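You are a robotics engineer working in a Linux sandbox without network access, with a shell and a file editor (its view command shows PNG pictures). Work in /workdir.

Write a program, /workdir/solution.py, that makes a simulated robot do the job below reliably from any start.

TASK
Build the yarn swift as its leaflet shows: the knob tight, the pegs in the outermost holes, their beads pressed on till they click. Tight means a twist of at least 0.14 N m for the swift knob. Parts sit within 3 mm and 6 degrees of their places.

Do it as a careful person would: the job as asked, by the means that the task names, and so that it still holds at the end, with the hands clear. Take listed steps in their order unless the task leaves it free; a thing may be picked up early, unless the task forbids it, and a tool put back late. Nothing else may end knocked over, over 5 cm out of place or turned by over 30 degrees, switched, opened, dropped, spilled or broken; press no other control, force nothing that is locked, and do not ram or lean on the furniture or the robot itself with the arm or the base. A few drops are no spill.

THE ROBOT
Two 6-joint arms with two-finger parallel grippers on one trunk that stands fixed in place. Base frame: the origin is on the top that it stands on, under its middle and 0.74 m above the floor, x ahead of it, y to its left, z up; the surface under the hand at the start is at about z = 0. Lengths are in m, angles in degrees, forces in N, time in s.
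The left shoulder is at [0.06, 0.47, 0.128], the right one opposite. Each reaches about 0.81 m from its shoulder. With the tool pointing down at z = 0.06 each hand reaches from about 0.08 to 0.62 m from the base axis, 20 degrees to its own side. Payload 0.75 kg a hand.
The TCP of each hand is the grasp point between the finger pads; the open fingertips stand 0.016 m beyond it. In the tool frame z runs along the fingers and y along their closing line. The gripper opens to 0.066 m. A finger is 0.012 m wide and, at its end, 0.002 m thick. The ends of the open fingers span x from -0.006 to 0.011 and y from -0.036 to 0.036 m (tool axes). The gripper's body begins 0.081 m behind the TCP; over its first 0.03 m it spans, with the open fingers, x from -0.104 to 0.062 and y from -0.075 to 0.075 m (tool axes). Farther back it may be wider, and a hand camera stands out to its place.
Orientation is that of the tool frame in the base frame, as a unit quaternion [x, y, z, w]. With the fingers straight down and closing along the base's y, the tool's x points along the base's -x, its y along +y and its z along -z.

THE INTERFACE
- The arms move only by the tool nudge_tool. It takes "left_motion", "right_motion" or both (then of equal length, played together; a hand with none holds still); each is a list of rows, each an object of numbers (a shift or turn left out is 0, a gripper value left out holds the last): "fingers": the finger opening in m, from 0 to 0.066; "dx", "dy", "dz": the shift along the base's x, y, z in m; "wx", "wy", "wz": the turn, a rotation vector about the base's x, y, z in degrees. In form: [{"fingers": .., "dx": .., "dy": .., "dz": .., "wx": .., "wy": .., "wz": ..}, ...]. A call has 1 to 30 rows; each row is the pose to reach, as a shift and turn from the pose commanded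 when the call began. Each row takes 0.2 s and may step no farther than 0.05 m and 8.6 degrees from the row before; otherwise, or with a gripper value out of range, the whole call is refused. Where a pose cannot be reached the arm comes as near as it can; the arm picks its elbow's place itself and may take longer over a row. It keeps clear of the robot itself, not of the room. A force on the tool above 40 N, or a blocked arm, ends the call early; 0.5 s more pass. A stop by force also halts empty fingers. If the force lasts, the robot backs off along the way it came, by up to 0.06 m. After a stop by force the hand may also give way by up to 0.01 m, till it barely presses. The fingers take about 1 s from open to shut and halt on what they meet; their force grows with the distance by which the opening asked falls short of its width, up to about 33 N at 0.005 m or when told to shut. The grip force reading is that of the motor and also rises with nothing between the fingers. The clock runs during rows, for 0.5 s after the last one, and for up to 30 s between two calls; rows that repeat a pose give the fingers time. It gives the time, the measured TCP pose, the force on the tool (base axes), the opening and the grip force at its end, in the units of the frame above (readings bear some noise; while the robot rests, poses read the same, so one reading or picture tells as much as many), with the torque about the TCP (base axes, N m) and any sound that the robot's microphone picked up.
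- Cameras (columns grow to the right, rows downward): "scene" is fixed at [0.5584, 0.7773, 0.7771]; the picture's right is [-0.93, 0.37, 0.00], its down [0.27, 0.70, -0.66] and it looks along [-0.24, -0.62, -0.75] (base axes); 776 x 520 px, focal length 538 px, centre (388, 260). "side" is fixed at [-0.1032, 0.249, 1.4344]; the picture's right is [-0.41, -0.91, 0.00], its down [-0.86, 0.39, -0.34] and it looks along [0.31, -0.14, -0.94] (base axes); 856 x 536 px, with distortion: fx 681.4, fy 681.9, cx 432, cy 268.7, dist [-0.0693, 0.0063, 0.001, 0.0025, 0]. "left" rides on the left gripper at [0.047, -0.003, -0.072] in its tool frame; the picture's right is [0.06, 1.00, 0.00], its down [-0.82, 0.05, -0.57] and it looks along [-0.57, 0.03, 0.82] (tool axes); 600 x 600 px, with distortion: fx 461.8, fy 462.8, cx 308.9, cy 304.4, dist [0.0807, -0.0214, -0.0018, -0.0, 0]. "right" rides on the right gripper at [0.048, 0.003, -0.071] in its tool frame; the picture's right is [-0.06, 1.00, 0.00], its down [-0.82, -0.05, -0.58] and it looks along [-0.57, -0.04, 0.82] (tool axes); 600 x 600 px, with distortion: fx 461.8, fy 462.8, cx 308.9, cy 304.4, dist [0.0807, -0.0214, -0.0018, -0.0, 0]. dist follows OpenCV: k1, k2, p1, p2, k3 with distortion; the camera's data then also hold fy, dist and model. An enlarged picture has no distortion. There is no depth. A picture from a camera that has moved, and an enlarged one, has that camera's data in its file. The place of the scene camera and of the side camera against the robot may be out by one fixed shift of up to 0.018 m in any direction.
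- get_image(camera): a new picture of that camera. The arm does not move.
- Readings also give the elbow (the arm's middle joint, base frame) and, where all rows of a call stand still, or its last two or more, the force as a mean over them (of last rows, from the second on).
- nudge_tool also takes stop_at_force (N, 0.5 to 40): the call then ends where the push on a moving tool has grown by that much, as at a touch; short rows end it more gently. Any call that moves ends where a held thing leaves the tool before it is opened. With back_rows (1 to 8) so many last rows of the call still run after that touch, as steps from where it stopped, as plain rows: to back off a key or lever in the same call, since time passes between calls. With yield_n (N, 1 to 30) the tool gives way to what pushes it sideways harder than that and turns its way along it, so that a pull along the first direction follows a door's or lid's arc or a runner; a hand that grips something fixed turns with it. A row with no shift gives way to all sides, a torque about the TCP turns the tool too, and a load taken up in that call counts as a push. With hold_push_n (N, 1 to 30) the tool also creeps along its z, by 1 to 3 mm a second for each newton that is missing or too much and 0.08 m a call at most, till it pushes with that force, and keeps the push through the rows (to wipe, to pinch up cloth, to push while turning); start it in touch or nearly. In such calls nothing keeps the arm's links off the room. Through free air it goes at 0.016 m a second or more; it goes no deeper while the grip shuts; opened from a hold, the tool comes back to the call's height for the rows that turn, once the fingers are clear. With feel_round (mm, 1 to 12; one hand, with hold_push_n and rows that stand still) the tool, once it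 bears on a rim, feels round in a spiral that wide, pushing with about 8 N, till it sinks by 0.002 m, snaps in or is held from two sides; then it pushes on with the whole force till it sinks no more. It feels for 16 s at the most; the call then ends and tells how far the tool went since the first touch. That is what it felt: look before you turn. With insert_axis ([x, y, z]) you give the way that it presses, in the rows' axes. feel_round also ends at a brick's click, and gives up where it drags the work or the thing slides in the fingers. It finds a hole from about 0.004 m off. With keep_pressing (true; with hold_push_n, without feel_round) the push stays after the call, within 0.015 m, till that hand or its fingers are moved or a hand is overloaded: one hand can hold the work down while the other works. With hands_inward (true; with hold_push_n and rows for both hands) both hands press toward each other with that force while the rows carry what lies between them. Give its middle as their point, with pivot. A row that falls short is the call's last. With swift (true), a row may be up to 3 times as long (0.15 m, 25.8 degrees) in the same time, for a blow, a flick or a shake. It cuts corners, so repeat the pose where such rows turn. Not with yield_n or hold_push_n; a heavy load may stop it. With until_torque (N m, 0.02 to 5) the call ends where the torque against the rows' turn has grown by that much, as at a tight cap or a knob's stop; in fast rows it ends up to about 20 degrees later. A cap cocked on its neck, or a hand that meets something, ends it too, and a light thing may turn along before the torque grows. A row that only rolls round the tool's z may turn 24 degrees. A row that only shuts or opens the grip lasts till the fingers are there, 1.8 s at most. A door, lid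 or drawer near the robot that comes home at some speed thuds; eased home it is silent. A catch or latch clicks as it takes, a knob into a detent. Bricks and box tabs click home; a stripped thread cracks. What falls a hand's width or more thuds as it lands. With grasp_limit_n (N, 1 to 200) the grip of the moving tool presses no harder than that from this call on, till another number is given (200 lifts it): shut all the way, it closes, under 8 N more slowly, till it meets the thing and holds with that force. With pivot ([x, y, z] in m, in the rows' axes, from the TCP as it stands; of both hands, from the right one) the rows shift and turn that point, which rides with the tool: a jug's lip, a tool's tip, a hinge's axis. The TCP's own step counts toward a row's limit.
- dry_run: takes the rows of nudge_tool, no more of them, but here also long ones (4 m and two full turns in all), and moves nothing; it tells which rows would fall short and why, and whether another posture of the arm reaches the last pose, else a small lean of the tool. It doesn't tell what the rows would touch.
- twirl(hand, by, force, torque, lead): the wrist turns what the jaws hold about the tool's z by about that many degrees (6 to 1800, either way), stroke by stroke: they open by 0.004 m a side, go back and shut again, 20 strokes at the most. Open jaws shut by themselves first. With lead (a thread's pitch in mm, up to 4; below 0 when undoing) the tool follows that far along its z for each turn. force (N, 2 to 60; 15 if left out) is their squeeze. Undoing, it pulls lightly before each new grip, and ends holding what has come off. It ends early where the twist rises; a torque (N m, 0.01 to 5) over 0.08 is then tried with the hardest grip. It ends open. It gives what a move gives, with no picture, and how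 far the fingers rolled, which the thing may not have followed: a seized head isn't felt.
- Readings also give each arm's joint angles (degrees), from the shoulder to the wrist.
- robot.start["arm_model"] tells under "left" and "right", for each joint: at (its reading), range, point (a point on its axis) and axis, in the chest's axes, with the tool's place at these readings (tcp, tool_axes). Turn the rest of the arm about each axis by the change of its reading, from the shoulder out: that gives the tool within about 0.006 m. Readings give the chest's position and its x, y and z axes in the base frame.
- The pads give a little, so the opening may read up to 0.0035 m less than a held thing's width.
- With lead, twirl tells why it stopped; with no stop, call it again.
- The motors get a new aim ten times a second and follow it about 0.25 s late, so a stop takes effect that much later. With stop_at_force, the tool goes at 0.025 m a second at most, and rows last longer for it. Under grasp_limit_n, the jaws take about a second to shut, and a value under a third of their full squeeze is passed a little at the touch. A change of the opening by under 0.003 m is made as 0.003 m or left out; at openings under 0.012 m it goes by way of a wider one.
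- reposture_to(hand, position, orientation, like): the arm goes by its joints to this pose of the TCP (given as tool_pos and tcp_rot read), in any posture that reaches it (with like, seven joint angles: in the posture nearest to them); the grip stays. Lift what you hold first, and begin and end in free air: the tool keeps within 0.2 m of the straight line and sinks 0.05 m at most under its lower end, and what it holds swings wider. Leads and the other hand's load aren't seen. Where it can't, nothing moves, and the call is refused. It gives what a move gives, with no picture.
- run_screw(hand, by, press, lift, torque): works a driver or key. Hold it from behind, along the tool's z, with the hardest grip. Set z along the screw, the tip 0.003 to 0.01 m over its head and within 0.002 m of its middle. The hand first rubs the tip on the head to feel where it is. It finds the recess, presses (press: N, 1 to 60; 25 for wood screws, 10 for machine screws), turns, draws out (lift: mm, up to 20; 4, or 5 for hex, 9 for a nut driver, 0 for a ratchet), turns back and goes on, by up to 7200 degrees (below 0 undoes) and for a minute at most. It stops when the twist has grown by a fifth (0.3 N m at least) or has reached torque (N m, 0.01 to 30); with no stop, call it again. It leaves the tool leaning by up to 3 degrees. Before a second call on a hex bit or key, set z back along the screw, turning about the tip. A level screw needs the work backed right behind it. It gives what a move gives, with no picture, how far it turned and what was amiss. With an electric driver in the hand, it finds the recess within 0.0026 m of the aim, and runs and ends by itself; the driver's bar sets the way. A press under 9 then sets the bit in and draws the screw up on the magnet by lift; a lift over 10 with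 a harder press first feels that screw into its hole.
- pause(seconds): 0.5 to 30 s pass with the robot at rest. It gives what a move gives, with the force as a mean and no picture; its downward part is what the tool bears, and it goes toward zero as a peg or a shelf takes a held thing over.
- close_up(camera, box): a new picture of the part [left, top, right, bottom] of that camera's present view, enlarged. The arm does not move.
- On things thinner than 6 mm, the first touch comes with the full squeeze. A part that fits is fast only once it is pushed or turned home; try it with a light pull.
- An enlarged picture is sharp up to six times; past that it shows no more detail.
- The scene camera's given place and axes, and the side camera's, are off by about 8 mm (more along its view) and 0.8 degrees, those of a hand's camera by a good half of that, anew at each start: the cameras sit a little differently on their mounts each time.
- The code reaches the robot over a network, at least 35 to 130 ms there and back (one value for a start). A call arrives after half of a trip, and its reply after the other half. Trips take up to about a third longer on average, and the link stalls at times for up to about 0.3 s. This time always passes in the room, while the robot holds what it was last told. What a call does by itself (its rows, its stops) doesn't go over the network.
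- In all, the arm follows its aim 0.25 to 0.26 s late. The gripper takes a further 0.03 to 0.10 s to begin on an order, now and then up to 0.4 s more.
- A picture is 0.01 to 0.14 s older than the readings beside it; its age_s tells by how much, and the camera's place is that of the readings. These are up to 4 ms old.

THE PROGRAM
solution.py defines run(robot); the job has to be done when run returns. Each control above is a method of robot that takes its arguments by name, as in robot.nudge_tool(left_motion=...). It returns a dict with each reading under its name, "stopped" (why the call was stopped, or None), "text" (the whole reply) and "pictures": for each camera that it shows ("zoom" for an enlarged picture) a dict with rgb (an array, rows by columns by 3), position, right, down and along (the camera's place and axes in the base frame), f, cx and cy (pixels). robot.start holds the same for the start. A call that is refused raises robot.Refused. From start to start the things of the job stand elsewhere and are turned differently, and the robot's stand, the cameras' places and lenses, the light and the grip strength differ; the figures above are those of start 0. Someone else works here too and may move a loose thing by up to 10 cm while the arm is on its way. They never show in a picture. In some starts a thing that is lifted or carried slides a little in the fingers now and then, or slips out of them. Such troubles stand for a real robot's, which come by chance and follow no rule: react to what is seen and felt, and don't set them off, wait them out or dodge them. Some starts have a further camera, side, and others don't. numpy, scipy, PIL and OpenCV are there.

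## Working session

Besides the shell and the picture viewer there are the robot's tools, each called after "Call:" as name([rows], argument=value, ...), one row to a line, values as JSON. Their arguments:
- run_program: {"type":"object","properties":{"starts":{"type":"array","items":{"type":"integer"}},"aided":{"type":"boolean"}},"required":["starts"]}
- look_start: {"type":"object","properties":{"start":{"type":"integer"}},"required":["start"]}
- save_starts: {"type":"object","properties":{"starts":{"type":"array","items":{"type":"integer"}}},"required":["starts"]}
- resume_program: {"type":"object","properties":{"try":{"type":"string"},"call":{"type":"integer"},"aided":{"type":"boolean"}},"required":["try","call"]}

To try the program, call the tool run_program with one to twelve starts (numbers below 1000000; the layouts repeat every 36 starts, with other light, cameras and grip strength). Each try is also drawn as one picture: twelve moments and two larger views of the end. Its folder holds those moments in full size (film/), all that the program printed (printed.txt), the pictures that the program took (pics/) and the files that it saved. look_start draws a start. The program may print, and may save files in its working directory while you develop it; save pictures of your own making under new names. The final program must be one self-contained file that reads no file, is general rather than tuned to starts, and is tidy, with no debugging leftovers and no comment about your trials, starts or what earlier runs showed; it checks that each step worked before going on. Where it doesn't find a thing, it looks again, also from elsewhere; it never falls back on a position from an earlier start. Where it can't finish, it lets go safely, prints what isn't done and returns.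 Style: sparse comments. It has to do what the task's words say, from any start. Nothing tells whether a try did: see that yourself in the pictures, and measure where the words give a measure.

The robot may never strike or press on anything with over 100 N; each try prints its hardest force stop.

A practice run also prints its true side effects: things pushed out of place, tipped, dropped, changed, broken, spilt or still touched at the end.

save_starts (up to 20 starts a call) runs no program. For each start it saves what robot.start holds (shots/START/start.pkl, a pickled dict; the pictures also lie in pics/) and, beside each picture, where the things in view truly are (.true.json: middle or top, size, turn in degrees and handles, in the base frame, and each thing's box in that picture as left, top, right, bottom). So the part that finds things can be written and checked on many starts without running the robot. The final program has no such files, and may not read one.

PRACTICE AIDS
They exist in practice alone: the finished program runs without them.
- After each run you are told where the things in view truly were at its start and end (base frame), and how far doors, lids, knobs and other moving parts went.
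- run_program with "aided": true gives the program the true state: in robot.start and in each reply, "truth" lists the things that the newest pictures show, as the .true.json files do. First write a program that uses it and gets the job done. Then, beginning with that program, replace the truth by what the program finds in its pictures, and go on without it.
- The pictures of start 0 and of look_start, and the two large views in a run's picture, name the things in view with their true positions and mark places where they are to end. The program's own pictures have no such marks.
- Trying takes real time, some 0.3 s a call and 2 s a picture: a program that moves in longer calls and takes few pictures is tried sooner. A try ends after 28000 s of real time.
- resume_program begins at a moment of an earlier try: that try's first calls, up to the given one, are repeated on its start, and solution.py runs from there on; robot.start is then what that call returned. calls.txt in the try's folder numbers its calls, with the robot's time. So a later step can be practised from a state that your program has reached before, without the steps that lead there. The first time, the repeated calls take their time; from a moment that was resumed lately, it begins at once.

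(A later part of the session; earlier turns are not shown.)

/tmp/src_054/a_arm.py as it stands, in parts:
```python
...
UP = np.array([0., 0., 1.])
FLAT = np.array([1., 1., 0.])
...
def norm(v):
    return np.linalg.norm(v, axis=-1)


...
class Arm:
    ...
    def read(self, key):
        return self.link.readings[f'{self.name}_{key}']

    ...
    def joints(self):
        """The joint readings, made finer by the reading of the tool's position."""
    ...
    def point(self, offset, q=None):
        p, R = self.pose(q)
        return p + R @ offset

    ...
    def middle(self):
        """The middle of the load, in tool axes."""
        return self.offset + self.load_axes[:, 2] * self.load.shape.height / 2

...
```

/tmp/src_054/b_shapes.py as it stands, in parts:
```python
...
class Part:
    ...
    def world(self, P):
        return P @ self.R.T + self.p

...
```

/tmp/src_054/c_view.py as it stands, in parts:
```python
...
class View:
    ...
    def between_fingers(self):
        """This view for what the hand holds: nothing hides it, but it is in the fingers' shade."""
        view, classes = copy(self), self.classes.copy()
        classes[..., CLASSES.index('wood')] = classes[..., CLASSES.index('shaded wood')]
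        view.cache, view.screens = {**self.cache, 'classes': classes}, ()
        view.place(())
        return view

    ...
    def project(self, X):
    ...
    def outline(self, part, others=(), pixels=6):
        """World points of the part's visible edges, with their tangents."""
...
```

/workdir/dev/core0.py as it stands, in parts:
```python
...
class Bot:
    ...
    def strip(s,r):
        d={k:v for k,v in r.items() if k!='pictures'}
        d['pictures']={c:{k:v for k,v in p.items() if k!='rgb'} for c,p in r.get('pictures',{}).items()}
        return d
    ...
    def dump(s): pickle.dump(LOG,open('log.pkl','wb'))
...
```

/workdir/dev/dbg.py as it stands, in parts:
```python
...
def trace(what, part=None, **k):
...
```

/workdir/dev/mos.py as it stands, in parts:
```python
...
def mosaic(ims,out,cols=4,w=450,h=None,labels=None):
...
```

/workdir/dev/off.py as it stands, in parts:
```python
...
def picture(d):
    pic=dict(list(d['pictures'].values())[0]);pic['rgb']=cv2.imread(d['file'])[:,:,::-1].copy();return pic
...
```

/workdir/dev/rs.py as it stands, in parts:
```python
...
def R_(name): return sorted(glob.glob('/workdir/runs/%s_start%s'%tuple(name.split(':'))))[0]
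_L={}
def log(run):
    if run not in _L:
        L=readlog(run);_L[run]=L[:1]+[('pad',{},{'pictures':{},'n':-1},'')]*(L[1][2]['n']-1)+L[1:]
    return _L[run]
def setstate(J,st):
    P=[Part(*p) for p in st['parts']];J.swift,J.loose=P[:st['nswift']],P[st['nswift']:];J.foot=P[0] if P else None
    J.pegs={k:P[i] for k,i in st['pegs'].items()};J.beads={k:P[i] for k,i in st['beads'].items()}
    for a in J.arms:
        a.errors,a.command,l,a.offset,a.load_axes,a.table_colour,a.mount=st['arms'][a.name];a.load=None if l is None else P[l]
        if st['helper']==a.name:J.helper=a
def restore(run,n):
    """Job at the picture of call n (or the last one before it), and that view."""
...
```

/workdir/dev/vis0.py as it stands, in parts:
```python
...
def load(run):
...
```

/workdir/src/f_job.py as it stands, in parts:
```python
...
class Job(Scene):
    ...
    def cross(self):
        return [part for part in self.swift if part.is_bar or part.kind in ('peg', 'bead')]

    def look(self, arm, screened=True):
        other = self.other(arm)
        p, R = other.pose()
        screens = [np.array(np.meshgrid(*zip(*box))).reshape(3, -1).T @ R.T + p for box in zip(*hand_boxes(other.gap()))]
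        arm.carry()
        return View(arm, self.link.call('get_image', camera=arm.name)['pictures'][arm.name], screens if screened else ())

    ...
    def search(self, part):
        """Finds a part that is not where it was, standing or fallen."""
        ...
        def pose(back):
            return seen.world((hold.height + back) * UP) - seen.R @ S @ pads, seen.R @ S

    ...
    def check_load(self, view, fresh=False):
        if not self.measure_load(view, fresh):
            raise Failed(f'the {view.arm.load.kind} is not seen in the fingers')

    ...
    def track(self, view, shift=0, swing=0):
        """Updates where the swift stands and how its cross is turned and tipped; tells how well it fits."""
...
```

```bash
cd /workdir && cat src/c_view.py; cat src/b_shapes.py | sed -n 1,222p
```

```text
def finger_corners(gap, side):
    """Corners of a hull around one finger, in tool axes."""
    rings = ((.0165, -.0035, .008, 0, .002), (-.035, -.024, .025, .004, .026), (-.05, -.028, .028, .005, .027))
    rings = [*np.linspace(*rings[:2], 5), rings[2]]
    return np.array([(x, side * (gap / 2 + y), z) for z, x0, x1, y0, y1 in rings for x in (x0, x1) for y in (y0, y1)])


class View:
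    """A hand camera's picture, placed by the arm's present calibration."""

    def __init__(self, arm, picture, screens=()):
        self.arm, self.gap, self.screens = arm, arm.read('finger_gap'), screens
        R = camera_axes(picture) @ arm.mount[1].T
        self.q = arm.unchain(picture['position'] - R @ arm.mount[0], R)
        self.f = np.array([picture['f'], picture.get('fy', picture['f'])], float)
        self.centre = np.array([picture['cx'], picture['cy']]) - .5
        self.distortion = np.array(picture.get('dist', np.zeros(5)), float)
        self.rgb = np.asarray(picture['rgb'])[..., :3]
        self.size = np.array(self.rgb.shape[1::-1])
        self.place()
        self.table = self.table_colour() if arm.table_colour is None else arm.table_colour
        self.cache = {}

    def place(self, fingers=(1, -1)):
        """Takes the camera's pose from the calibration, and masks these fingers and the screens."""
        self.p, self.R = self.arm.camera(self.q)
        p, R = self.arm.pose(self.q)
        mask = np.zeros(self.rgb.shape[:2], np.uint8)
        for corners in [finger_corners(self.gap, side) @ R.T + p for side in fingers] + [
                box for box in self.screens if ((box - self.p) @ self.R[:, 2]).min() > .02]:
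            cv2.fillConvexPoly(mask, cv2.convexHull(np.clip(self.project(corners), -5000, 5000).astype(np.int32)), 1)
        margin = self.f[0] * (.016 if self.arm.errors.any() else .08)
        self.free = cv2.distanceTransform(1 - mask, cv2.DIST_L2, 3) > margin
        self.free[:3] = self.free[-3:] = self.free[:, :3] = self.free[:, -3:] = False

    def between_fingers(self):
        """This view for what the hand holds: nothing hides it, but it is in the fingers' shade."""
        view, classes = copy(self), self.classes.copy()
        classes[..., CLASSES.index('wood')] = classes[..., CLASSES.index('shaded wood')]
        view.cache, view.screens = {**self.cache, 'classes': classes}, ()
        view.place(())
        return view

    def table_colour(self):
        X = np.mgrid[0:.5:.01, -.5:.5:.01, 0:1].reshape(3, -1).T
        u = self.project(X)
        rgb = self.at(self.rgb, u)[self.at(self.free, u)].astype(float) + 1
        if len(rgb) < 20:
            rgb = self.rgb[self.free][::50].astype(float) + 1
        blueness = rgb[:, 2] / rgb[:, 0]
        usual = np.median(blueness[blueness >= np.median(blueness) * .9])
        return np.median(rgb[abs(np.log(blueness / usual)) <= .08], axis=0)

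    def project(self, X):
        C = (X - self.p) @ self.R
        depth = np.maximum(C[..., 2], 1e-3)
        x, y = C[..., 0] / depth, C[..., 1] / depth
        k1, k2, p1, p2, k3 = self.distortion
        r = np.minimum(x * x + y * y, 1.2)
        g = 1 + r * (k1 + r * (k2 + r * k3))
        near = r < 1.2
        return np.stack([x * g + near * (2 * p1 * x * y + p2 * (r + 2 * x * x)),
                         y * g + near * (2 * p2 * x * y + p1 * (r + 2 * y * y))], -1) * self.f + self.centre

    def at(self, image, u):
        i = np.clip(np.rint(u), 0, self.size - 1).astype(int)
        return image[i[..., 1], i[..., 0]]

    def sees(self, X):
        return self.at(self.free, self.project(X))

    def tones(self):
        logs = np.log((cv2.GaussianBlur(self.rgb.astype(np.float32), (0, 0), 1) + 8) / np.float32(self.table + 8))
        return logs @ np.float32([[1 / 3, 1, -.5], [1 / 3, 0, 1], [1 / 3, -1, -.5]])

    @property
    def classes(self):
        """For each pixel, how likely each of CLASSES is, from 0 to 255."""
        if 'classes' not in self.cache:
            tones = self.tones()
            fits = np.dstack([(1 + (((tones - c[:3]) / c[3:]) ** 2).sum(2) / 5) ** -4 / c[3:].prod()
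                              for c in np.float32(list(COLOURS.values()))])
            shares = 255 * fits / (fits.sum(2, keepdims=True) + .3)
            shaded = shares[..., CLASSES.index('wood')] + shares[..., CLASSES.index('brown')]
            self.cache['classes'] = np.dstack([shares, shaded]).astype(np.uint8)
        return self.cache['classes']

    def share(self, colour, u):
        return self.at(self.classes[..., CLASSES.index(colour)], u) / 255

    @property
    def contrast(self):
        if 'contrast' not in self.cache:
            rgb = cv2.GaussianBlur(self.rgb.astype(np.float32), (0, 0), .8) / np.float32(self.table)
            self.cache['contrast'] = rgb @ np.float32([[1 / 3, 1.5, -1.5], [1 / 3, 0, 3], [1 / 3, -1.5, -1.5]])
        return self.cache['contrast']

    def nearest_edges(self, u, normals, reach):
        """Offsets along the normals to the most likely edge, and its strength."""
        t = np.arange(-reach - 1.5, reach + 1.6, .5)
        profile = 0
        for aside in -1.5, 0, 1.5:
            w = np.float32(u[:, None] + t[:, None] * normals[:, None] + aside * normals[:, None, ::-1] * [1, -1])
            profile = profile + cv2.remap(self.contrast, w[..., 0], w[..., 1], cv2.INTER_LINEAR, borderMode=cv2.BORDER_REPLICATE) / 3
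        slope = norm(profile[:, 2:] - profile[:, :-2])
        a, b, c, t = slope[:, :-2], slope[:, 1:-1], slope[:, 2:], t[2:-2]
        merit = np.where((b >= a) & (b >= c), np.sqrt(b) * np.exp(-.75 * (t / reach) ** 2), 0)
        best = np.arange(len(u)), merit.argmax(1)
        a, b, c = a[best], b[best], c[best]
        return t[best[1]] + np.clip(.25 * (a - c) / np.minimum(a - 2 * b + c, -1e-6), -.5, .5), b * (merit[best] > 0)

    def hidden(self, X, parts):
        out = np.zeros(len(X), bool)
        rays = unit(X - self.p)
        for part in parts:
            eye, directions = part.local(self.p), rays @ part.R
            middle = UP * part.shape.height / 2 - eye
            close = ~out & (norm(np.cross(directions, middle)) < np.hypot(part.shape.radius, part.shape.height / 2))
            if close.any():
                out[close] = part.shape.entry(eye, directions[close]) < norm(X - self.p)[close] - .0005
        return out

    def outline(self, part, others=(), pixels=6):
        """World points of the part's visible edges, with their tangents."""
        eye = part.local(self.p)
        P, T = part.shape.edges(eye, norm(eye) / self.f[0] * pixels)
        X, T = part.world(P), T @ part.R.T
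        keep = self.sees(X)
        keep[keep] = ~self.hidden(X[keep], {part, *others})
        return X[keep], T[keep]

    def measure(self, part, others, reach):
        """Edge points, how their offsets change as they move, the offsets in pixels and their weights."""
        X, T = self.outline(part, others)
        if not len(X):
            return X, X, np.zeros(0), np.zeros(0)
        u = self.project(X)
        normals = unit(self.project(X + 1e-4 * T) - u)[:, ::-1] * [1, -1]
        offsets, strength = self.nearest_edges(u, normals, reach)
        slopes = np.stack([((self.project(X + d) - u) * normals).sum(1) for d in np.eye(3) * 1e-5], 1) / 1e-5
        return X, slopes, offsets, np.clip((strength - .008) / .04, 0, 1)

    def match(self, part, shifts, others=()):
        """How well the colours inside and outside the outline agree, for each shift of the part."""
        eye = part.local(self.p)
        P, T = part.shape.edges(eye, max(part.shape.radius / 14, .003))
        aside = unit(np.cross(T, P - eye)) * max(.0022, 2.2 * norm(eye) / self.f[0])
        P = np.vstack([P + aside, P - aside])
        rays = unit(P - eye)
        depth = part.shape.entry(eye, rays)
        on = np.isfinite(depth)
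        P[on] = eye + rays[on] * depth[on, None]
        rim = np.tile(on[:len(T)] != on[len(T):], 2)
        rim &= (part.kind != 'foot') | (P[:, 2] < .015)
        P, on = P[rim], on[rim]
        X = part.world(P)
        u = self.project(X + shifts[:, None])
        seen = self.at(self.free, u) & ~self.hidden(X, set(others) - {part})
        i = np.clip(np.rint(u), 0, self.size - 1).astype(int)
        agree = self.classes[i[..., 1], i[..., 0], part.shape.paint(P)] / 255 * seen
        inner, outer = (agree[:, m].sum(1) / np.maximum(seen[:, m].sum(1), .45 * m.sum() + 1) for m in (on, ~on))
        return inner - outer


def robust(offsets, weights, scale):
    return weights / (1 + (offsets / scale) ** 2) ** 1.5


def fit(views, parts, spread, others=(), pivot=None, axes=np.eye(3), reaches=(7, 4, 2.5, 2)):
    """Moves the parts as one body onto their edges; returns the share of their outline that is met.

    spread is how far they may be from where they are now: shifts, then turns about the pivot, in the given axes.
    """
    pivot = parts[0].p.copy() if pivot is None else pivot
    basis = np.kron(np.eye(2), axes) * spread
    total, met = np.zeros(6), 0
    for reach in reaches:
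        X, slopes, offsets, weights = map(np.concatenate, zip(*[
            view.measure(part, [*parts, *others], reach) for view in views for part in parts]))
        if len(X) < 10:
            return 0
        J = np.c_[slopes, np.radians(np.cross(X - pivot, slopes))] @ basis
        step = np.zeros(6)
        for scale in reach, reach / 2, reach / 3, reach / 4, reach / 4:
            w = robust(offsets - J @ step, weights, scale) / max(.8, reach / 3) ** 2
            step = np.linalg.solve(J.T @ (J * w[:, None]) + np.eye(6), J.T @ (w * offsets) - total)
        for part in parts:
            part.shift(pivot, basis @ step)
        pivot, total = pivot + (basis @ step)[:3], total + step
        met = np.mean((abs(offsets - J @ step) < 1) * (weights > .2))
    return met


def grid(reach, step, axes=np.eye(3)[:2]):
    t = np.arange(-int(reach / step), int(reach / step) + 1) * step
    return np.stack(np.meshgrid(*[t] * len(axes)), -1).reshape(-1, len(axes)) @ axes


def spot_foot(view):
    """The foot as this one view places it, whatever the calibration, or None."""
    green = view.classes[..., CLASSES.index('green')] > 100
    green = cv2.morphologyEx(np.uint8(green & view.free), cv2.MORPH_OPEN, np.ones((5, 5)))
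    _, _, stats, centres = cv2.connectedComponentsWithStats(green)
    best, best_match = None, .45
    for area, centre in zip(stats[1:, 4], centres[1:]):
        ray = unit(view.R @ np.r_[(centre - view.centre) / view.f, 1])
        distance = (.012 - view.p[2]) / min(ray[2], -.1)
        if distance > .8 or not .3 < area / (np.pi * (.065 * view.f[0] / distance) ** 2 * max(-ray[2], .1)) < 2.5:
            continue
        foot = Part('foot', view.p + ray * distance - .012 * UP)
        shifts = (grid(.04, .004)[:, None] + grid(.16 * distance, .02 * distance, ray[None])).reshape(-1, 3)
        scores = view.match(foot, shifts)
        if scores.max() > best_match:
            foot.p += shifts[scores.argmax()]
            best, best_match = foot, scores.max()
    if best and fit([view], [best], [.02, .02, .02, 5, 5, 0], reaches=(9, 7, 5, 3, 2)) > .45:
        return best
    return None


def calibrate_roughly(arms, sightings):
    """Finds the arms' errors from views of the foot; returns the foot."""
    middle = np.median([foot.p[:2] for _, foot in sightings], axis=0)
    seen = [(view, (foot.p - view.p) @ view.R, foot.R[:, 2] @ view.R) for view, foot in sightings
            if norm(foot.p[:2] - middle) < .12]

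    def misfit(x, scale):
        errors = dict(zip(arms, x[2:].reshape(len(arms), -1) * Arm.ERRORS))
        out = [x[2:]]
        for view, offset, normal in seen:
            p, R = view.arm.camera(view.q, errors[view.arm])
            miss, ray = p + R @ offset - [*x[:2], 0], R @ unit(offset)
            r = np.r_[(miss - .8 * ray * (ray @ miss)) / (.003 * norm(offset)), (R @ normal)[:2] / .015]
            out.append(r * scale / (norm(r) + 1e-9) * np.sqrt(np.log1p(r @ r / scale ** 2)))
        return np.concatenate(out)

    x = np.r_[middle, np.zeros(18 * len(arms))]
    for scale in 20, 4:
        x = least_squares(misfit, x, x_scale='jac', max_nfev=30, args=(scale,)).x
    for arm, errors in zip(arms, x[2:].reshape(len(arms), -1)):
        arm.errors = errors * Arm.ERRORS
    return Part('foot', [*x[:2], 0])


def calibrate(arms, views, parts, reaches):
    """Adjusts the arms' errors and the parts' places on the table to all edges in all views."""
    first = 18 * len(arms)
    size = first + 3 * len(parts)
    for reach in reaches:
        blocks = []
        for view in views:
            view.place()
            moved = [view.arm.camera(view.q, view.arm.errors + d) for d in np.diag(Arm.ERRORS) / 100]
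            twists = 100 * np.array([np.r_[p - view.p, np.radians(turn_of(R @ view.R.T))] for p, R in moved])
            for k, part in enumerate(parts):
                X, slopes, offsets, weights = view.measure(part, parts, reach)
                J = np.zeros((len(X), size))
                a = 18 * arms.index(view.arm)
                J[:, a:a + 18] = -np.c_[slopes, np.cross(X - view.p, slopes)] @ twists.T
                J[:, first + 3 * k:][:, :2] = slopes[:, :2] * .01
                if part.is_bar:
                    J[:, first + 3 * k + 2] = np.radians(np.cross(X - part.p, slopes)[:, 2])
                blocks.append((J, offsets, weights * min(1, (60 / (len(X) + 1)) ** .5)))
        J, offsets, weights = map(np.concatenate, zip(*blocks))
        total = np.r_[np.concatenate([arm.errors / Arm.ERRORS for arm in arms]), np.zeros(size - first)]
        step = np.zeros(size)
        for scale in reach, reach / 2, reach / 3, reach / 4:
            w = robust(offsets - J @ step, weights, scale)
            step = np.linalg.solve(J.T @ (J * w[:, None]) + np.eye(size), J.T @ (w * offsets) - total)
        for arm, d in zip(arms, step[:first].reshape(-1, 18)):
            arm.errors = arm.errors + d * Arm.ERRORS
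        for part, d in zip(parts, step[first:].reshape(-1, 3)):
            part.shift(part.p, np.r_[d[:2] * .01, 0, 0, 0, d[2]])
    for view in views:
        view.place()
    return np.median(abs(offsets - J @ step))


class Shape:
    """A solid with its origin in the middle of its underside."""
    colour, height, radius, plain = '', 0, 0, .5

    def paint(self, P):
        return np.full(len(P), CLASSES.index(self.colour))

    def entry(self, origin, directions):
        """How far along each ray the solid is first met; infinite for a miss."""
        middle, reach = UP * self.height / 2, np.hypot(self.radius, self.height / 2)
        nearest = directions @ (middle - origin)
        t = nearest[:, None] + np.linspace(-reach, reach, int(np.clip(reach / .0008, 30, 130)))
        hit = self.inside(origin + directions[:, None] * t[..., None]) & (t > 0)
        return np.where(hit, t, np.inf).min(1)


class Turned(Shape):
    def __init__(self, colour, millimetres, plain=.5):
        self.colour, self.profile, self.plain = colour, np.array(millimetres) / 1000, plain
        self.radius, self.height = self.profile.max(0)
        self.outer = self.profile[:self.profile[:, 1].argmax() + 1]

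    def inside(self, P, skin=.0004):
        z = P[..., 2]
        r = np.interp(z, self.outer[:, 1] + np.arange(len(self.outer)) * 1e-9, self.outer[:, 0])
        return (z > self.outer[0, 1] + skin) & (z < self.height - skin) & (np.hypot(P[..., 0], P[..., 1]) < r - skin)

    def edges(self, eye, step):
        """Points and tangents of the outline and the sharp edges that face the eye."""
        profile, runs = self.profile, np.diff(self.profile, axis=0)
        normals = unit(runs[:, ::-1] * [1, -1])
        away, toward = norm(eye[:2]), np.arctan2(eye[1], eye[0])
        points, tangents = [], []
        for i, (r, z) in enumerate(profile[1:-1], 1):
            a = np.linspace(0, 2 * np.pi, int(np.clip(2 * np.pi * r / step, 14, 200)), endpoint=False)
            below, above = (normals[j, 0] * (away * np.cos(a) - r) + normals[j, 1] * (eye[2] - z) > 0 for j in (i - 1, i))
            convex, sharp = normals[i - 1] @ runs[i] < 0, normals[i - 1] @ normals[i] < .8
            a = a[(below != above) & convex | below & above & sharp] + toward
            points.append(np.c_[r * np.cos(a), r * np.sin(a), np.full(len(a), z)])
            tangents.append(np.c_[-np.sin(a), np.cos(a), 0 * a])
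        for (r, z), run, normal in zip(profile, runs, normals):
            k = (normal[0] * r - normal[1] * (eye[2] - z)) / (normal[0] * away + 1e-12)
            n = int(norm(run) / step + .5)
            if run[1] > 0 and abs(k) < 1 and n:
                for a in toward + np.arccos(k), toward - np.arccos(k):
                    lift = np.array([[np.cos(a), np.sin(a), 0], UP])
                    points.append(([r, z] + run * (np.arange(n)[:, None] + .5) / n) @ lift)
                    tangents.append(np.tile(unit(run @ lift), (n, 1)))
        return np.vstack(points), np.vstack(tangents)

    @lru_cache
    def balls(self):
        z = np.linspace(self.outer[0, 1] + .004, self.height - .004, int(self.height / .009) + 1)
        r = np.interp(z, self.outer[:, 1], self.outer[:, 0])
        return np.array([[*(max(b - .006, 0) * heading(a)[:2]), h, min(b, .006)] for h, b in zip(z, r)
                         for a in np.linspace(0, 360, int(b / .0025) if b > .008 else 1, endpoint=False)])


class Bead(Shape):
    colour, height, radius = 'yellow', .024, .0131
    middle = UP * .012

    def inside(self, P, skin=.0004):
        return (norm(P - self.middle) < self.radius - skin) & (P[..., 2] > skin)

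    def edges(self, eye, step):
        sight, k = unit(eye - self.middle), self.radius / norm(eye - self.middle)
        u = unit(np.cross(sight, [.3, .9, .1]))
        v = np.cross(sight, u)
        a = np.linspace(0, 2 * np.pi, int(np.clip(2 * np.pi * self.radius / step, 14, 200)), endpoint=False)[:, None]
        P = self.middle + self.radius * (k * sight + np.sqrt(1 - k * k) * (np.cos(a) * u + np.sin(a) * v))
        return P[P[:, 2] > 0], (np.cos(a) * v - np.sin(a) * u)[P[:, 2] > 0]

    def balls(self):
        return np.array([[*self.middle, self.radius]])


class Bar(Shape):
    """An arm of the cross, along its x axis."""
    colour, height, radius, width = 'wood', .016, .165, .028
    NOTCH, BAND, HOLES = .0142, (.0404, .0745), (.09, .12, .15)

    def __init__(self, band, notch_up):
        self.band, self.notch_up = band, notch_up
        L, W, H, N = self.radius, self.width / 2, self.height, self.NOTCH
        floor, roof = (0, H / 2) if notch_up else (H / 2, H)
        lines = []
        for x in 1, -1:
            for y in 1, -1:
                side = (0, y, 0)
                lines += [((x * N, y * W, H), (x * L, y * W, H), UP, side), ((x * N, y * W, 0), (x * L, y * W, 0), -UP, side),
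                          ((0, y * W, roof), (x * N, y * W, roof), UP, side), ((0, y * W, floor), (x * N, y * W, floor), -UP, side),
                          ((x * L, y * W, 0), (x * L, y * W, H), (x, 0, 0), side)]
                lines += [((x * b, y * W, 0), (x * b, y * W, H), side, side) for b in self.BAND]
            lines += [((x * L, -W, H), (x * L, W, H), UP, (x, 0, 0)), ((x * L, -W, 0), (x * L, W, 0), -UP, (x, 0, 0))]
            lines += [((x * b, -W, z), (x * b, W, z), up, up) for b in self.BAND for z, up in ((H, UP), (0, -UP))]
            lines += [((x * N, -W, H * notch_up), (x * N, W, H * notch_up), UP if notch_up else -UP, (-x, 0, 0))]
        self.lines = np.array(lines, float)
        self.holes = [(0, roof, .00415), (0, floor, .00415)] + [(x * h, H - .0003, .00505) for x in (1, -1) for h in self.HOLES]

    def paint(self, P):
        banded = (abs(P[:, 0]) > self.BAND[0]) & (abs(P[:, 0]) < self.BAND[1])
        return np.where(banded, CLASSES.index(self.band), CLASSES.index('wood'))

    def inside(self, P, skin=.0004):
        x, y, z = abs(P[..., 0]), abs(P[..., 1]), P[..., 2] - self.height / 2
        notch = (x < self.NOTCH + skin) & ((z if self.notch_up else -z) > -skin)
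        return (x < self.radius - skin) & (y < self.width / 2 - skin) & (abs(z) < self.height / 2 - skin) & ~notch

    def edges(self, eye, step):
        points, tangents = [], []
        for a, b, one, other in self.lines:
            facing = (eye - a) @ one > 0, (eye - a) @ other > 0
            n = int(norm(b - a) / step + .5)
            if n and (facing[0] != facing[1] or facing[0] and one @ other > 0):
                points.append(a + (b - a) * (np.arange(n)[:, None] + .5) / n)
                tangents.append(np.tile(unit(b - a), (n, 1)))
        a = np.arange(14) * np.pi / 7
        for x, z, r in self.holes:
            points.append(np.c_[x + r * np.cos(a), r * np.sin(a), np.full(14, z)])
            tangents.append(np.c_[-np.sin(a), np.cos(a), 0 * a])
        return np.vstack(points), np.vstack(tangents)

    @lru_cache
    def balls(self):
        return np.array([[x, y, .008, .009] for x in np.linspace(-.157, .157, 27) for y in (-.006, .006)])


# Brightness, red against blue and green against both, as logarithms over the table's colour; then their spreads.
COLOURS = {
    'table': (0, 0, 0, .2, .05, .025),
    'green': (-.5, .14, .15, .22, .06, .035),
    'wood': (-.15, .85, .03, .25, .12, .025),
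    'yellow': (-.28, 1.36, .32, .28, .17, .06),
    'purple': (-.5, .3, -.42, .22, .08, .08),
    'white': (.25, .33, 0, .2, .06, .025),
    'teal': (-.37, -.49, .35, .25, .22, .1),
    'orange': (-.2, 1.24, -.08, .25, .14, .03),
    'brown': (-.62, .89, -.01, .16, .07, .02),
    'black': (-1.2, .24, -.01, .35, .08, .03),
}
CLASSES = [*COLOURS, 'shaded wood']

SHAPES = {
    'foot': Turned('green', [(0, 0), (65, 1.2), (65, 9.2), (62, 11), (26, 17), (22.8, 21.7), (3.9, 22), (3.9, 116.5),
                             (2.8, 118), (0, 118)]),
    'column': Turned('wood', [(0, 0), (20, 0), (20, 8), (14, 16), (14, 34), (20, 42), (20, 50), (4.15, 50), (4.15, 49)]),
    'ring': Turned('white', [(0, 0), (19.8, .2), (19.9, 8.7), (4.15, 9), (4.15, 8)]),
    'teal arm': Bar('teal', True),
    'orange arm': Bar('orange', False),
    'collar': Turned('yellow', [(0, 0), (11.6, 0), (11.9, 8.4), (4.15, 9), (4.15, 8)]),
    'knob': Turned('purple', [(0, 0), (16.2, 0), (16.8, 3), (16.8, 17), (14.3, 20), (0, 20)], .27),
    'peg': Turned('wood', [(0, 11), (8, 11), (8, 19), (7, 23), (7, 81), (4, 81), (4, 88), (3.3, 89), (0, 89)]),
    'bead': Bead(),
}
PEG_WITH_TENON = Turned('shaded wood', [(0, 0), (4.2, 0), (4.9, 1), (4.9, 11), *SHAPES['peg'].profile[1:] * 1000])

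# Where a part is held: its width there, the height on the part and how far beyond the TCP the pads touch.
Hold = namedtuple('Hold', 'width height bite')
HOLDS = {
    'foot': Hold(.008, .056, .01), 'column': Hold(.04, .005, .0125), 'ring': Hold(.04, .005, .0125),
    'teal arm': Hold(.028, .005, .0125), 'orange arm': Hold(.028, .012, .01), 'collar': Hold(.024, .005, .0125),
    'knob': Hold(.033, .01, .009), 'peg': Hold(.014, .034, .01), 'bead': Hold(.026, .012, .007),
}
BAR_ON_EDGE = Hold(.016, .008, .016)
# The parts on the spindle in their order, and the heights of their undersides.
SEATS = {'column': .022, 'ring': .072, 'teal arm': .081, 'orange arm': .081, 'collar': .097, 'knob': .107}
KIT = {**dict.fromkeys(SEATS, 1), 'peg': 4, 'bead': 4}


class Part:
    def __init__(self, kind, p, R=None):
        self.kind, self.shape, self.hold = kind, SHAPES[kind], HOLDS[kind]
        self.is_bar = isinstance(self.shape, Bar)
        self.p, self.R = np.array(p, float), np.eye(3) if R is None else R
        self.tries, self.cramped, self.lost, self.unsure = 0, 0, False, False

    def world(self, P):
        return P @ self.R.T + self.p

    def local(self, X):
        return (X - self.p) @ self.R

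    def middle(self):
        return self.world(UP * self.shape.height / 2)

    def fallen(self):
        return tilt_of(self.R) > 25

    def moved(self, shift):
        part = copy(self)
        part.p = self.p + shift
        return part

    def lay(self, spot, toward, tilt):
        """Rests the part on the table, with its axis tilted toward a bearing."""
        self.shape = PEG_WITH_TENON if self.kind == 'peg' else self.shape
        self.hold = BAR_ON_EDGE if self.is_bar and tilt == 90 else HOLDS[self.kind]
        self.R, half = align(self.R[:, 2], rot_z(toward) @ rot_y(tilt) @ UP) @ self.R, self.shape.height / 2
        aside = Bar.width / 2 if self.is_bar else self.shape.radius
        self.p = spot * FLAT + UP * (aside if tilt % 180 else half) - self.R[:, 2] * half
        return self

    def rolls(self):
        """A bar as it would lie on each of its four faces."""
        bars = [copy(self).shift(self.middle(), np.r_[0, 0, 0, angle * self.R[:, 0]]) for angle in range(0, 360, 90)]
        return [bar.lay(self.middle(), bearing(bar.R[:, 2]), 90 * round(tilt_of(bar.R) / 90)) for bar in bars]

    def face(self, axis):
        """Turns the part about its middle until it points that way."""
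        return self.shift(self.middle(), np.r_[0, 0, 0, turn_of(align(self.R[:, 2], axis))])

    def shift(self, pivot, motion):
        R = turn(motion[3:])
        self.p, self.R = pivot + R @ (self.p - pivot) + motion[:3], R @ self.R
        return self

    def balls(self):
        balls = self.shape.balls()
        return np.c_[self.world(balls[:, :3]), balls[:, 3]]
```

```bash
cd /workdir/dev && cat > t24.py <<'E'
from rs import *
run=R_(sys.argv[1]);L=log(run)
a,b=int(sys.argv[2]),int(sys.argv[3])
J,v=restore(run,a)
arm=[x for x in J.arms if x.load][0]
for n in range(a,b):
    name,args,d,_=L[n]
    if 'left_tool_pos' in d:
        J.link.readings=d
        rows=args.get(arm.name+'_motion',[{}])
        print(n,name,len(rows),{k:round(x*(1000 if k[0]=='d' else 1),1) for k,x in rows[-1].items()},'P',np.round(arm.point(arm.offset)*1000,1),'q',np.round(arm.joints(),2),'F',d[arm.name+'_wrist_force'],d.get('stopped'),d.get('heard'))
E
python3 t24.py 054:96 220 237 | cut -c1-260
```

```text
221 nudge_tool 4 {'dx': -1.8, 'dy': 0.4, 'dz': -16.4, 'wx': 0.1, 'wy': 0.4, 'wz': -0.5} P [214.2  33.2 119.5] q [  73.87   36.68   53.16   -1.41   89.98 -152.6 ] F [6.3, 17.5, 2.0] None None
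222 nudge_tool 5 {'dx': 0.1, 'dy': 0.6, 'dz': -18.4, 'wx': -1.9, 'wy': 0.6, 'wz': 0.0} P [213.8  32.7 118.6] q [  73.86   36.65   53.39   -1.31   89.92 -152.6 ] F [1.5, 1.3, 8.3] None None
223 nudge_tool 5 {'dx': 2.3, 'dy': 2.3, 'dz': 1.2, 'wx': 0.8, 'wy': -0.7, 'wz': 0.0} P [214.2  34.  118.5] q [  73.93   36.65   53.4    -1.49   89.52 -152.6 ] F [-2.7, -11.3, 3.2] None None
224 nudge_tool 5 {'dx': -0.6, 'dy': -3.0, 'dz': 0.0, 'wx': -0.9, 'wy': 0.2, 'wz': -0.0} P [214.3  34.2 118.5] q [  74.02   36.73   53.27   -1.69   89.61 -152.6 ] F [-3.0, -10.8, 1.5] None None
225 nudge_tool 5 {'dx': 0.6, 'dy': -1.6, 'dz': -0.7, 'wx': -0.5, 'wy': -0.2, 'wz': -0.0} P [214.3  33.  118.5] q [  74.07   36.84   53.08   -1.91   90.11 -152.6 ] F [0.1, 0.2, 5.6] None None
226 nudge_tool 5 {'dx': -3.5, 'dy': 0.7, 'dz': -1.1, 'wx': 0.1, 'wy': 1.0, 'wz': 0.0} P [214.2  32.9 118.5] q [  73.99   36.86   53.03   -1.7    90.16 -152.6 ] F [0.1, -3.8, 4.7] None None
227 nudge_tool 5 {'dx': 6.0, 'dy': -1.9, 'dz': 0.0, 'wx': -0.6, 'wy': -1.7, 'wz': -0.0} P [214.2  32.7 118.5] q [  74.39   36.85   53.07   -2.7    90.2  -152.6 ] F [-3.0, -10.2, 2.5] None None
228 nudge_tool 5 {'dx': -1.6, 'dy': 6.6, 'dz': 0.0, 'wx': 1.9, 'wy': 0.5, 'wz': 0.1} P [214.6  35.9 118.2] q [  74.35   36.88   53.06   -2.48   89.37 -152.4 ] F [0.8, 1.8, 10.5] None None
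229 nudge_tool 5 {'dx': 1.2, 'dy': -7.9, 'dz': 0.0, 'wx': -2.3, 'wy': -0.4, 'wz': -0.1} P [213.9  31.7 118.7] q [  74.34   36.83   53.05   -2.59   90.49 -152.4 ] F [-1.8, -5.7, 4.5] None None
230 nudge_tool 3 {'dx': -0.0, 'dy': -0.0, 'dz': 0.8, 'wx': 0.1, 'wy': -0.0, 'wz': -0.0} P [214.1  31.  118.5] q [  74.34   36.98   52.84   -2.69   90.86 -152.4 ] F [-1.3, -6.3, 3.7] None None
231 nudge_tool 23 {'dx': 0.0, 'dy': 0.0, 'dz': 0.0, 'wx': -2.1, 'wy': 1.1, 'wz': 45.6} P [210.2  30.8 118.6] q [ 74.67  36.93  52.91  -2.61  91.05 161.7 ] F [0.0, 1.9, 6.6] None None
232 nudge_tool 2 {'dx': -4.7, 'dy': 2.8, 'dz': 10.7, 'wx': 1.4, 'wy': -0.1, 'wz': 0.8} P [210.2  30.7 118.7] q [ 74.67  36.91  52.92  -2.61  91.06 161.9 ] F [-2.2, -8.3, -3.3] None None
233 nudge_tool 3 {'dx': -0.1, 'dy': -0.5, 'dz': 12.2, 'wx': 1.3, 'wy': -0.4, 'wz': -0.0} P [209.4  30.9 119.2] q [ 74.71  36.87  52.89  -2.49  91.11 161.9 ] F [1.5, 6.2, -2.7] None None
235 nudge_tool 2 {'dx': -0.7, 'dy': 0.6, 'dz': -11.6, 'wx': -1.2, 'wy': 0.5, 'wz': -0.2} P [210.2  32.2 118.9] q [ 74.67  36.87  52.95  -2.51  90.66 161.9 ] F [3.2, 9.3, 3.3] None None
236 nudge_tool 1 {'dx': 0.0, 'dy': 0.0, 'dz': 0.0, 'wx': 0.0, 'wy': 0.0, 'wz': 0.0, 'fingers': 0.0} P [210.1  32.1 118.8] q [ 74.68  36.88  52.95  -2.51  90.67 161.9 ] F [0.5, 0.0, -0.3] None thud
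```

```bash
cd /workdir && python3 - <<'E'
import glob,re
import numpy as np
rows=[]
for f in sorted(glob.glob('runs/0[3-9]*/trace.txt')):
    T=open(f).read().split('\n')
    for i,l in enumerate(T):
        if ' pull knob' in l:
            rose=float(l.split('rose=')[1].strip('[]').split(',')[2])
            nxt=T[i+1:i+7]
            ld=next((x for x in nxt if ' load knob' in x),None);tr=next((x for x in nxt if ' track foot' in x),None)
            se=next((x for x in nxt if ' seated knob' in x),None)
            inn=T[i-1]
            g=lambda s:np.array([float(v) for v in re.search(r'\[([^\]]*)\]',s).group(1).split(',')])
            if ld and tr:
                k,ft=g(ld),g(tr)
                err=re.search(r'err\[([^\]]*)\]',ld)
                rows.append((f[5:-10],rose,round(np.hypot(*(k-ft)[:2]),1),k[2],err.group(1).split(',')[2] if err else '', inn.split('miss=')[-1], se.split('met=')[1][:4] if se else None))
            else: rows.append((f[5:-10],rose,None,None,'',inn.split('miss=')[-1],None))
print(len(rows))
for r in rows:
    if r[1]>.4 or r[2] is None or r[2]>2.4 or r[3]>115.6: print(r)
ok=[r for r in rows if r[2] is not None]
print(np.percentile([r[2] for r in ok],[50,90,99]),np.percentile([r[3] for r in ok],[1,10,50,90,99]))
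print(sorted(float(r[6]) for r in rows if r[6])[:30])
E
```

```text
111
('031_start1', 0.1, None, None, '', '[-0.9,-0.5,0.8]', None)
('031_start3', 0.1, None, None, '', '[0.3,0.4,1.3]', None)
('032_start1', -0.0, None, None, '', '[-0.5,-0.3,0.9]', None)
('032_start10', 0.1, None, None, '', '[-0.5,-1.1,0.6]', None)
('032_start23', 0.0, None, None, '', '[-0.4,0.0,0.6]', None)
('032_start3', 0.1, None, None, '', '[-0.3,0.2,0.9]', None)
('034_start1', 0.0, None, None, '', '[-0.7,-0.4,0.6]', None)
('034_start10', 0.1, None, None, '', '[-0.3,-0.9,0.6]', None)
('034_start3', 0.1, None, None, '', '[-0.2,0.1,0.8]', None)
('035_start12', -0.0, None, None, '', '[-0.2,-0.2,0.5]', None)
('035_start14', -0.0, None, None, '', '[-1.2,-0.2,0.6]', None)
('035_start16', 0.1, None, None, '', '[-0.6,0.0,0.7]', None)
('035_start17', 0.1, None, None, '', '[0.1,-1.5,0.5]', None)
('035_start18', 0.0, None, None, '', '[-0.8,-0.3,0.5]', None)
('035_start4', -0.0, None, None, '', '[-0.3,-0.7,0.8]', None)
('035_start5', -0.0, None, None, '', '[-1.1,-0.9,0.5]', None)
('035_start6', -0.0, None, None, '', '[-0.4,-0.3,0.3]', None)
('035_start8', 0.0, None, None, '', '[-0.9,0.7,0.5]', None)
('035_start9', 0.0, None, None, '', '[-0.9,0.2,1.1]', None)
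('038_start0', -0.0, None, None, '', '[0.1,-0.3,0.9]', None)
('038_start13', -0.1, None, None, '', '[-0.9,-0.5,0.4]', None)
('038_start20', 0.1, None, None, '', '[-1.2,0.7,0.5]', None)
('038_start24', 0.1, None, None, '', '[-0.4,-1.0,1.3]', None)
('038_start25', 0.1, None, None, '', '[-0.4,-0.5,1.4]', None)
('038_start26', -0.1, None, None, '', '[-0.3,-0.1,0.4]', None)
('038_start5', -0.1, None, None, '', '[-0.3,-0.8,0.5]', None)
('041_start13', -0.1, None, None, '', '[-0.2,0.8,0.9]', None)
('041_start28', 0.1, None, None, '', '[-0.3,0.7,0.2]', None)
('041_start30', -0.1, None, None, '', '[0.6,-0.2,0.4]', None)
('041_start31', -0.0, None, None, '', '[-1.1,-0.2,0.6]', None)
('042_start32', 0.1, None, None, '', '[-0.7,0.8,0.9]', None)
('042_start33', 0.2, None, None, '', '[-0.4,-0.4,0.8]', None)
('042_start34', -0.0, None, None, '', '[0.6,-0.7,0.4]', None)
('042_start37', -0.0, None, None, '', '[-0.7,-0.7,0.9]', None)
('042_start38', 0.0, None, None, '', '[-0.1,-1.0,0.8]', None)
('042_start39', 0.1, None, None, '', '[0.0,0.5,0.6]', None)
('042_start40', 0.1, None, None, '', '[-0.6,-0.3,1.2]', None)
('042_start41', 0.0, None, None, '', '[-0.3,-0.8,0.5]', None)
('042_start42', 0.0, None, None, '', '[-0.6,-0.1,0.2]', None)
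('042_start43', 0.0, None, None, '', '[-0.6,-0.6,1.3]', None)
('042_start44', 0.0, None, None, '', '[-0.7,0.6,0.9]', None)
('042_start45', 0.8, None, None, '', '[-0.2,-0.4,0.8]', None)
('044_start47', 0.1, None, None, '', '[-0.4,-0.9,1.1]', None)
('044_start48', 0.1, None, None, '', '[-0.2,-0.0,0.6]', None)
('044_start49', -0.1, None, None, '', '[-0.4,-0.8,0.1]', None)
('044_start50', 0.1, None, None, '', '[-1.2,0.4,0.8]', None)
('044_start51', 0.1, None, None, '', '[-0.6,-0.6,0.6]', None)
('044_start52', 0.0, None, None, '', '[-0.6,0.8,0.7]', None)
('044_start54', 0.1, None, None, '', '[-0.7,-0.2,1.3]', None)
('044_start55', 0.1, None, None, '', '[0.5,-0.1,0.5]', None)
('044_start56', 0.1, None, None, '', '[-0.9,0.7,0.7]', None)
('044_start57', -0.0, None, None, '', '[0.5,0.5,0.6]', None)
('046_start69', 0.2, np.float64(6.5), np.float64(113.6), '0.6', '[0.4,-0.1,-3.2]', '0.50')
('046_start72', -0.7, np.float64(6.4), np.float64(114.9), '0.8', '[0.6,0.1,-1.0]', '0.39')
('046_start73', 0.0, np.float64(8.0), np.float64(114.8), '0.8', '[-0.5,-0.9,0.9]', '0.49')
('049_start76', -0.0, np.float64(0.7), np.float64(115.9), '2.9', '[0.4,0.6,-1.5]', '0.46')
('054_start96', 0.5, np.float64(6.3), np.float64(119.6), '0.6', '[-0.3,-1.6,1.3]', '0.32')
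[0.7  1.3  7.13] [113.358 113.68  114.2   114.7   117.454]
[0.32, 0.39, 0.4, 0.41, 0.41, 0.41, 0.42, 0.42, 0.42, 0.43, 0.43, 0.43, 0.43, 0.43, 0.44, 0.44, 0.44, 0.44, 0.45, 0.45, 0.46, 0.46, 0.46, 0.46, 0.46, 0.46, 0.46, 0.46, 0.46, 0.46]
```

```bash
cd /workdir && python3 - <<'E'
import glob,re
import numpy as np
g=lambda s,k:np.array([float(v) for v in re.search(k+r'\[([^\]]*)\]',s).group(1).split(',')])
for kind in 'collar','knob','orange arm':
  rows=[]
  for f in sorted(glob.glob('runs/04[4-9]*/trace.txt')+glob.glob('runs/05*/trace.txt')):
    T=open(f).read().split('\n')
    for i,l in enumerate(T):
        if ' aim '+kind in l:
            tr=T[i-1]; ld=next(x for x in T[i::-1] if ' load '+kind in x)
            if 'drift=[' not in tr or 'err' not in ld: continue
            k,ft,d=g(ld,'err'),g(tr,'err'),g(tr,'drift=')
            if np.hypot(*d[:2])>3: ft=ft-d
            side=1 if ' r g' in ld else -1
            n=next((int(x.split()[0]) for x in T[i:] if re.search(' (in|out) '+kind,x)),0)-int(l.split()[0])
            rows.append((f[5:-10],side,(k-ft)[:2],(k-ft-d)[:2],n))
            break
  A=np.array([r[2] for r in rows]);B=np.array([r[3] for r in rows]);S=np.array([r[1] for r in rows])
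  print(kind,len(rows))
  for s in 1,-1:
    for X in A,B: print(' side',s,(S==s).sum(),'mean',X[S==s].mean(0).round(2),'sd',X[S==s].std(0).round(2),'rms',np.sqrt((X[S==s]**2).sum(1).mean()).round(2),'max',np.hypot(*X[S==s].T).max().round(1))
  print(' rubs',np.bincount([max(r[4],0) for r in rows]))
  for r in rows:
    if r[4]>=6: print('  ',r[0],r[1],r[2].round(1),r[3].round(1),r[4])
E
```

```text
collar 59
 side 1 52 mean [-0.1  -0.02] sd [0.67 0.96] rms 1.18 max 2.5
 side 1 52 mean [-0.03 -0.01] sd [0.71 1.11] rms 1.31 max 3.3
 side -1 7 mean [0.24 0.6 ] sd [0.33 0.28] rms 0.78 max 1.2
 side -1 7 mean [0.47 0.17] sd [0.31 0.36] rms 0.69 max 0.9
 rubs [ 0 41  9  8  0  0  1]
   049_start76 1 [ 0.8 -0.2] [-0.7 -0.7] 6
knob 59
 side 1 49 mean [0.78 0.53] sd [0.57 0.64] rms 1.27 max 3.2
 side 1 49 mean [0.71 0.31] sd [0.62 0.65] rms 1.19 max 2.2
 side -1 10 mean [-0.49 -0.83] sd [0.3  0.63] rms 1.19 max 2.5
 side -1 10 mean [-0.01 -0.81] sd [0.31 0.65] rms 1.09 max 1.9
 rubs [ 0 34 16  2  0  0  0  2  5]
   045_start58 -1 [-0.6 -2.4] [-0.2 -1.7] 8
   046_start72 1 [1.4 0.7] [1.2 1. ] 8
   046_start73 1 [1.7 1.5] [1.3 0.4] 8
   049_start71 1 [1.5 1.7] [0.8 1.3] 7
   052_start74 1 [1.5 1.1] [1.5 0.1] 7
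   054_start103 1 [ 0.9 -0.8] [ 1.1 -1.2] 8
   054_start96 1 [1.9 2.6] [0.5 1.6] 8
orange arm 59<stdin>:21: RuntimeWarning: Mean of empty slice.
numpy/_core/_methods.py:136: RuntimeWarning: invalid value encountered in divide
  ret = um.true_divide(
numpy/_core/_methods.py:222: RuntimeWarning: Degrees of freedom <= 0 for slice
  ret = _var(a, axis=axis, dtype=dtype, out=out, ddof=ddof,
numpy/_core/_methods.py:180: RuntimeWarning: invalid value encountered in divide
  arrmean = um.true_divide(arrmean, div, out=arrmean,
numpy/_core/_methods.py:211: RuntimeWarning: invalid value encountered in divide
  ret = um.true_divide(
numpy/_core/_methods.py:144: RuntimeWarning: invalid value encountered in scalar divide
  ret = ret.dtype.type(ret / rcount)
Traceback (most recent call last):
  File "<stdin>", line 21, in <module>
ValueError: zero-size array to reduction operation maximum which has no identity
```

```bash
cd /workdir/dev && grep -n "def fit_load" -A32 ../src/d_find.py; grep -n "def draw" -A16 off.py; grep -n "def mosaic" -A14 off.py; cat t23.py | head -50
```

```text
213:def fit_load(view, part):
214-    """Fits the part that the camera's own hand holds, however it has slid; returns the share of its outline met."""
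215-    view, (p, R), shape = view.between_fingers(), view.arm.pose(), part.shape
216-    pads, long = p + R[:, 2] * part.hold.bite, part.is_bar or shape.height > .04
217-    usual = len(view.outline(part)[0]) + 1
218-
219-    def held(guess):
220-        middle = guess.world(UP * np.clip(guess.local(pads)[2], 0, shape.height))
221-        ahead, across, along = (middle - pads) @ R
222-        return abs(across) < .005 and abs(ahead - .002) < shape.radius + .002 and -.012 < along < .008
223-
224-    def refine(guess, lean, reaches):
225-        guess, lean = copy(guess), lean * (part.kind != 'bead')
226-        fit([view], [guess], [.003, .001 + lean / 3000, .003, lean, lean, part.is_bar], (), pads, R, reaches)
227-        met = fit([view], [guess], [.002, .001, .002, long, 2 * long, part.is_bar], (), pads, R, (4, 3, 2, 2))
228-        shown = min(len(view.outline(guess)[0]) / usual, 1)
229-        return met * shown * held(guess) - .08 * (lean > 0 and not long), guess
230-
231-    slid, = likeliest([view], [part], grid(.008, .001, R.T[::2]), 1)
232-    fits = [refine(part, 0, ()), refine(slid, 0, (12, 8, 5)), refine(slid, 3, (14, 9, 6, 4))]
233-    fits += [refine(guess, 3, (25, 18, 12, 8, 5)) for guess in (part, slid) if long]
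234-    if max(met for met, _ in fits) < shape.plain + .1 * long:
235-        guesses = [part.moved(depth * R[:, 2]).shift(pads, np.r_[0, 0, 0, angles])
236-                   for angles in grid(30 * (part.kind != 'bead'), 7.5, R.T[:2]) for depth in np.arange(-.01, shape.height, .01)]
237-        guesses = likeliest([view], [part, *filter(held, guesses)], grid(.007, .003, R.T), 16)
238-        fits += [(met - .05, guess) for met, guess in (refine(guess, 6, (25, 18, 12, 8, 5)) for guess in guesses)]
239-    met, best = max(fits, key=lambda entry: entry[0])
240-    part.p, part.R = best.p, best.R
241-    return met
25:def draw(v,parts,mask=True):
26-    im=v.rgb[:,:,::-1].copy()
27-    if mask: cv2.drawContours(im,cv2.findContours(np.uint8(v.free),cv2.RETR_LIST,cv2.CHAIN_APPROX_NONE)[0],-1,(255,0,255),1)
28-    for o in parts:
29-        for q in v.project(v.outline(o,parts,5)[0]): cv2.circle(im,(int(q[0]*16),int(q[1]*16)),10,(0,0,255),-1,cv2.LINE_AA,4)
30-    return im
from rs import *
import re,time
def best_tip(J,end,v):
    peg=J.pegs[end];others=[p for p in J.loose+J.swift if p is not peg]
    def met(guess):
        whole=fit([v],[guess],[.0004,.0004,.0006,.7,.7,0],others,reaches=(6,4,2.5,2))
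        X,_,off,w=v.measure(guess,others,2)
        top=guess.local(X)[:,2]>.0805
        return whole,((abs(off)<1)*w)[top].sum()/max(top.sum(),15),top.sum()
    G=[copy(peg).shift(peg.world(TENON*UP),np.r_[0,0,0,a]) for a in grid(3,1.5)]
    S=np.array([met(g) for g in G]);k=(S[:,0]+S[:,1]).argmax()
    return G[k],S[k]
ims=[];lab=[];out=[]
for run in sorted(glob.glob('/workdir/runs/%s_*'%sys.argv[1])):
    T=open(run+'/trace.txt').read().split('\n')
    for i,l in enumerate(T):
        w=l.split()
        if w[2:4]!=['peg','peg'] or 'lean=' in l:continue
        res=next((x.split()[2] for x in T[i:i+12] if x.split()[2:4] in(['in','bead'],['out','bead'])),None)
        if not res:continue
        n=int(w[0]);J,v=restore(run,n);arm=v.arm
        end=min(J.pegs,key=lambda e:norm((J.pegs[e].p-arm.pose()[0])*FLAT))
        try:J.check_load(v)
        except Failed:continue
        J.track(v);tip=J.tip(end,v);t=time.time();g,s=best_tip(J,end,v);t=time.time()-t
        d=(on_top(g).p-tip.p)@arm.pose()[1]*1000
        print(run[-11:],n,res,d.round(1),s.round(2),'%.1fs'%t,flush=True) if norm(d[:2])>.6 or res=='out' else None
        out.append((res,norm(d[:2])))
        if norm(d[:2])>1 and len(ims)<18:
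            u=v.project(g.world(.075*UP)).astype(int);big=cv2.resize(v.rgb[u[1]-50:u[1]+50,u[0]-50:u[0]+50,::-1],None,fx=3,fy=3,interpolation=cv2.INTER_CUBIC)
            for w in (v.project(v.outline(g,[arm.load],3)[0])-(u-50)+.5)*3:cv2.circle(big,(int(w[0]),int(w[1])),1,(0,0,255),-1)
            ims.append(big);lab.append('%s %d %s'%(run[-3:],n,res))
    sys.modules['rs']._L.clear()
for r in 'in','out':print(r,np.histogram([d for a,d in out if a==r],[0,.3,.6,1,2,9])[0])
mosaic(ims,'/workdir/view/m.png',6,300,300,lab)
```

```bash
cd /workdir/dev && cat > t25.py <<'E'
from rs import *
import re
g=lambda s,k:np.array([float(v) for v in re.search(k+r'\[([^\]]*)\]',s).group(1).split(',')])
keep=[]
for run in sorted(glob.glob('/workdir/runs/04[5-9]_*')+glob.glob('/workdir/runs/05*')):
    if not os.path.exists(run+'/log.pkl'):continue
    T=open(run+'/trace.txt').read().split('\n')
    for i,l in enumerate(T):
        if ' aim knob' in l:
            tr=T[i-1]; ld=next(x for x in T[i::-1] if ' load knob' in x)
            if 'err' not in ld: break
            n=int(ld.split()[0])
            try: J,v=restore(run,n)
            except Exception as e: print(run,e);break
            L=log(run);d=L[n][2]
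            st=J.link.readings
            keep.append((run,n,[L[0],L[n],L[n-1]],g(ld,'knob '),g(ld,'err'),g(tr,'foot '),g(tr,'err'),g(tr,'drift=')))
            break
    sys.modules['rs']._L.clear()
pickle.dump(keep,open('/tmp/knobs.pkl','wb'));print(len(keep))
E
time python3 t25.py; ls -la /tmp/knobs.pkl
```

```text
59
-rw-r--r-- 1 agent agent 1105660 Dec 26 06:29 /tmp/knobs.pkl
real	0m7.217s
user	0m6.871s
sys	0m0.217s
```

```bash
cd /workdir/dev && cat > t26.py <<'E'
from rs import *
K=pickle.load(open('/tmp/knobs.pkl','rb'))
def cases():
    for run,n,(l0,ln,lp),kp,ke,fp,fe,dr in K:
        class Rb: start=l0[2]
        J=Job(Rb);d=ln[2];J.link.readings=d if 'left_tool_pos' in d else lp[2];setstate(J,d['state'])
        J.link.call=lambda name,**k:{'pictures':{k['camera']:picture(d)}}
        arm=[a for a in J.arms if a.name==ln[1]['camera']][0];v=J.look(arm)
        yield run[-11:],J,v,arm,(kp-ke)/1000,(fp-fe)/1000
if __name__=='__main__':
    ims=[];lab=[];E=[];E2=[]
    for name,J,v,arm,kt,ft in cases():
        J.check_load(v);J.track(v);R=arm.pose()[1];k=arm.load
        hub=J.cross()[0].world(.008*UP)
        e=((k.p-kt)-(J.foot.p-ft))@R*1000;e2=((k.p-kt)-(hub-ft)*FLAT)@R*1000
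        E.append(e);E2.append(e2)
        if len(ims)<12 and (norm(e[:2])>1.7 or len(ims)<3):
            u=v.project(k.middle()).astype(int)-[130,150];big=cv2.resize(v.rgb[u[1]:u[1]+260,u[0]:u[0]+260,::-1],None,fx=1.73,fy=1.73,interpolation=cv2.INTER_CUBIC)
            big=np.uint8(255*(big/255)**.7)
            vv=v.between_fingers()
            for o in [k]+J.swift[-1:]:
                for w in (v.project(vv.outline(o,[k],4)[0])-u+.5)*1.73:cv2.circle(big,(int(w[0]),int(w[1])),1,(0,0,255),-1)
            ims.append(big);lab.append('%s %s'%(name,e.round(1)))
    for X in E,E2:print(np.mean(X,0).round(2),np.std(X,0).round(2))
    mosaic(ims,'/workdir/view/m.png',4,450,450,lab)
E
time python3 t26.py
```

```text
[ 0.96  0.07 -0.9 ] [0.68 0.47 0.42]
[ 0.79  0.09 -0.91] [0.57 0.66 0.42]
real	0m15.931s
user	0m15.490s
sys	0m0.644s
```

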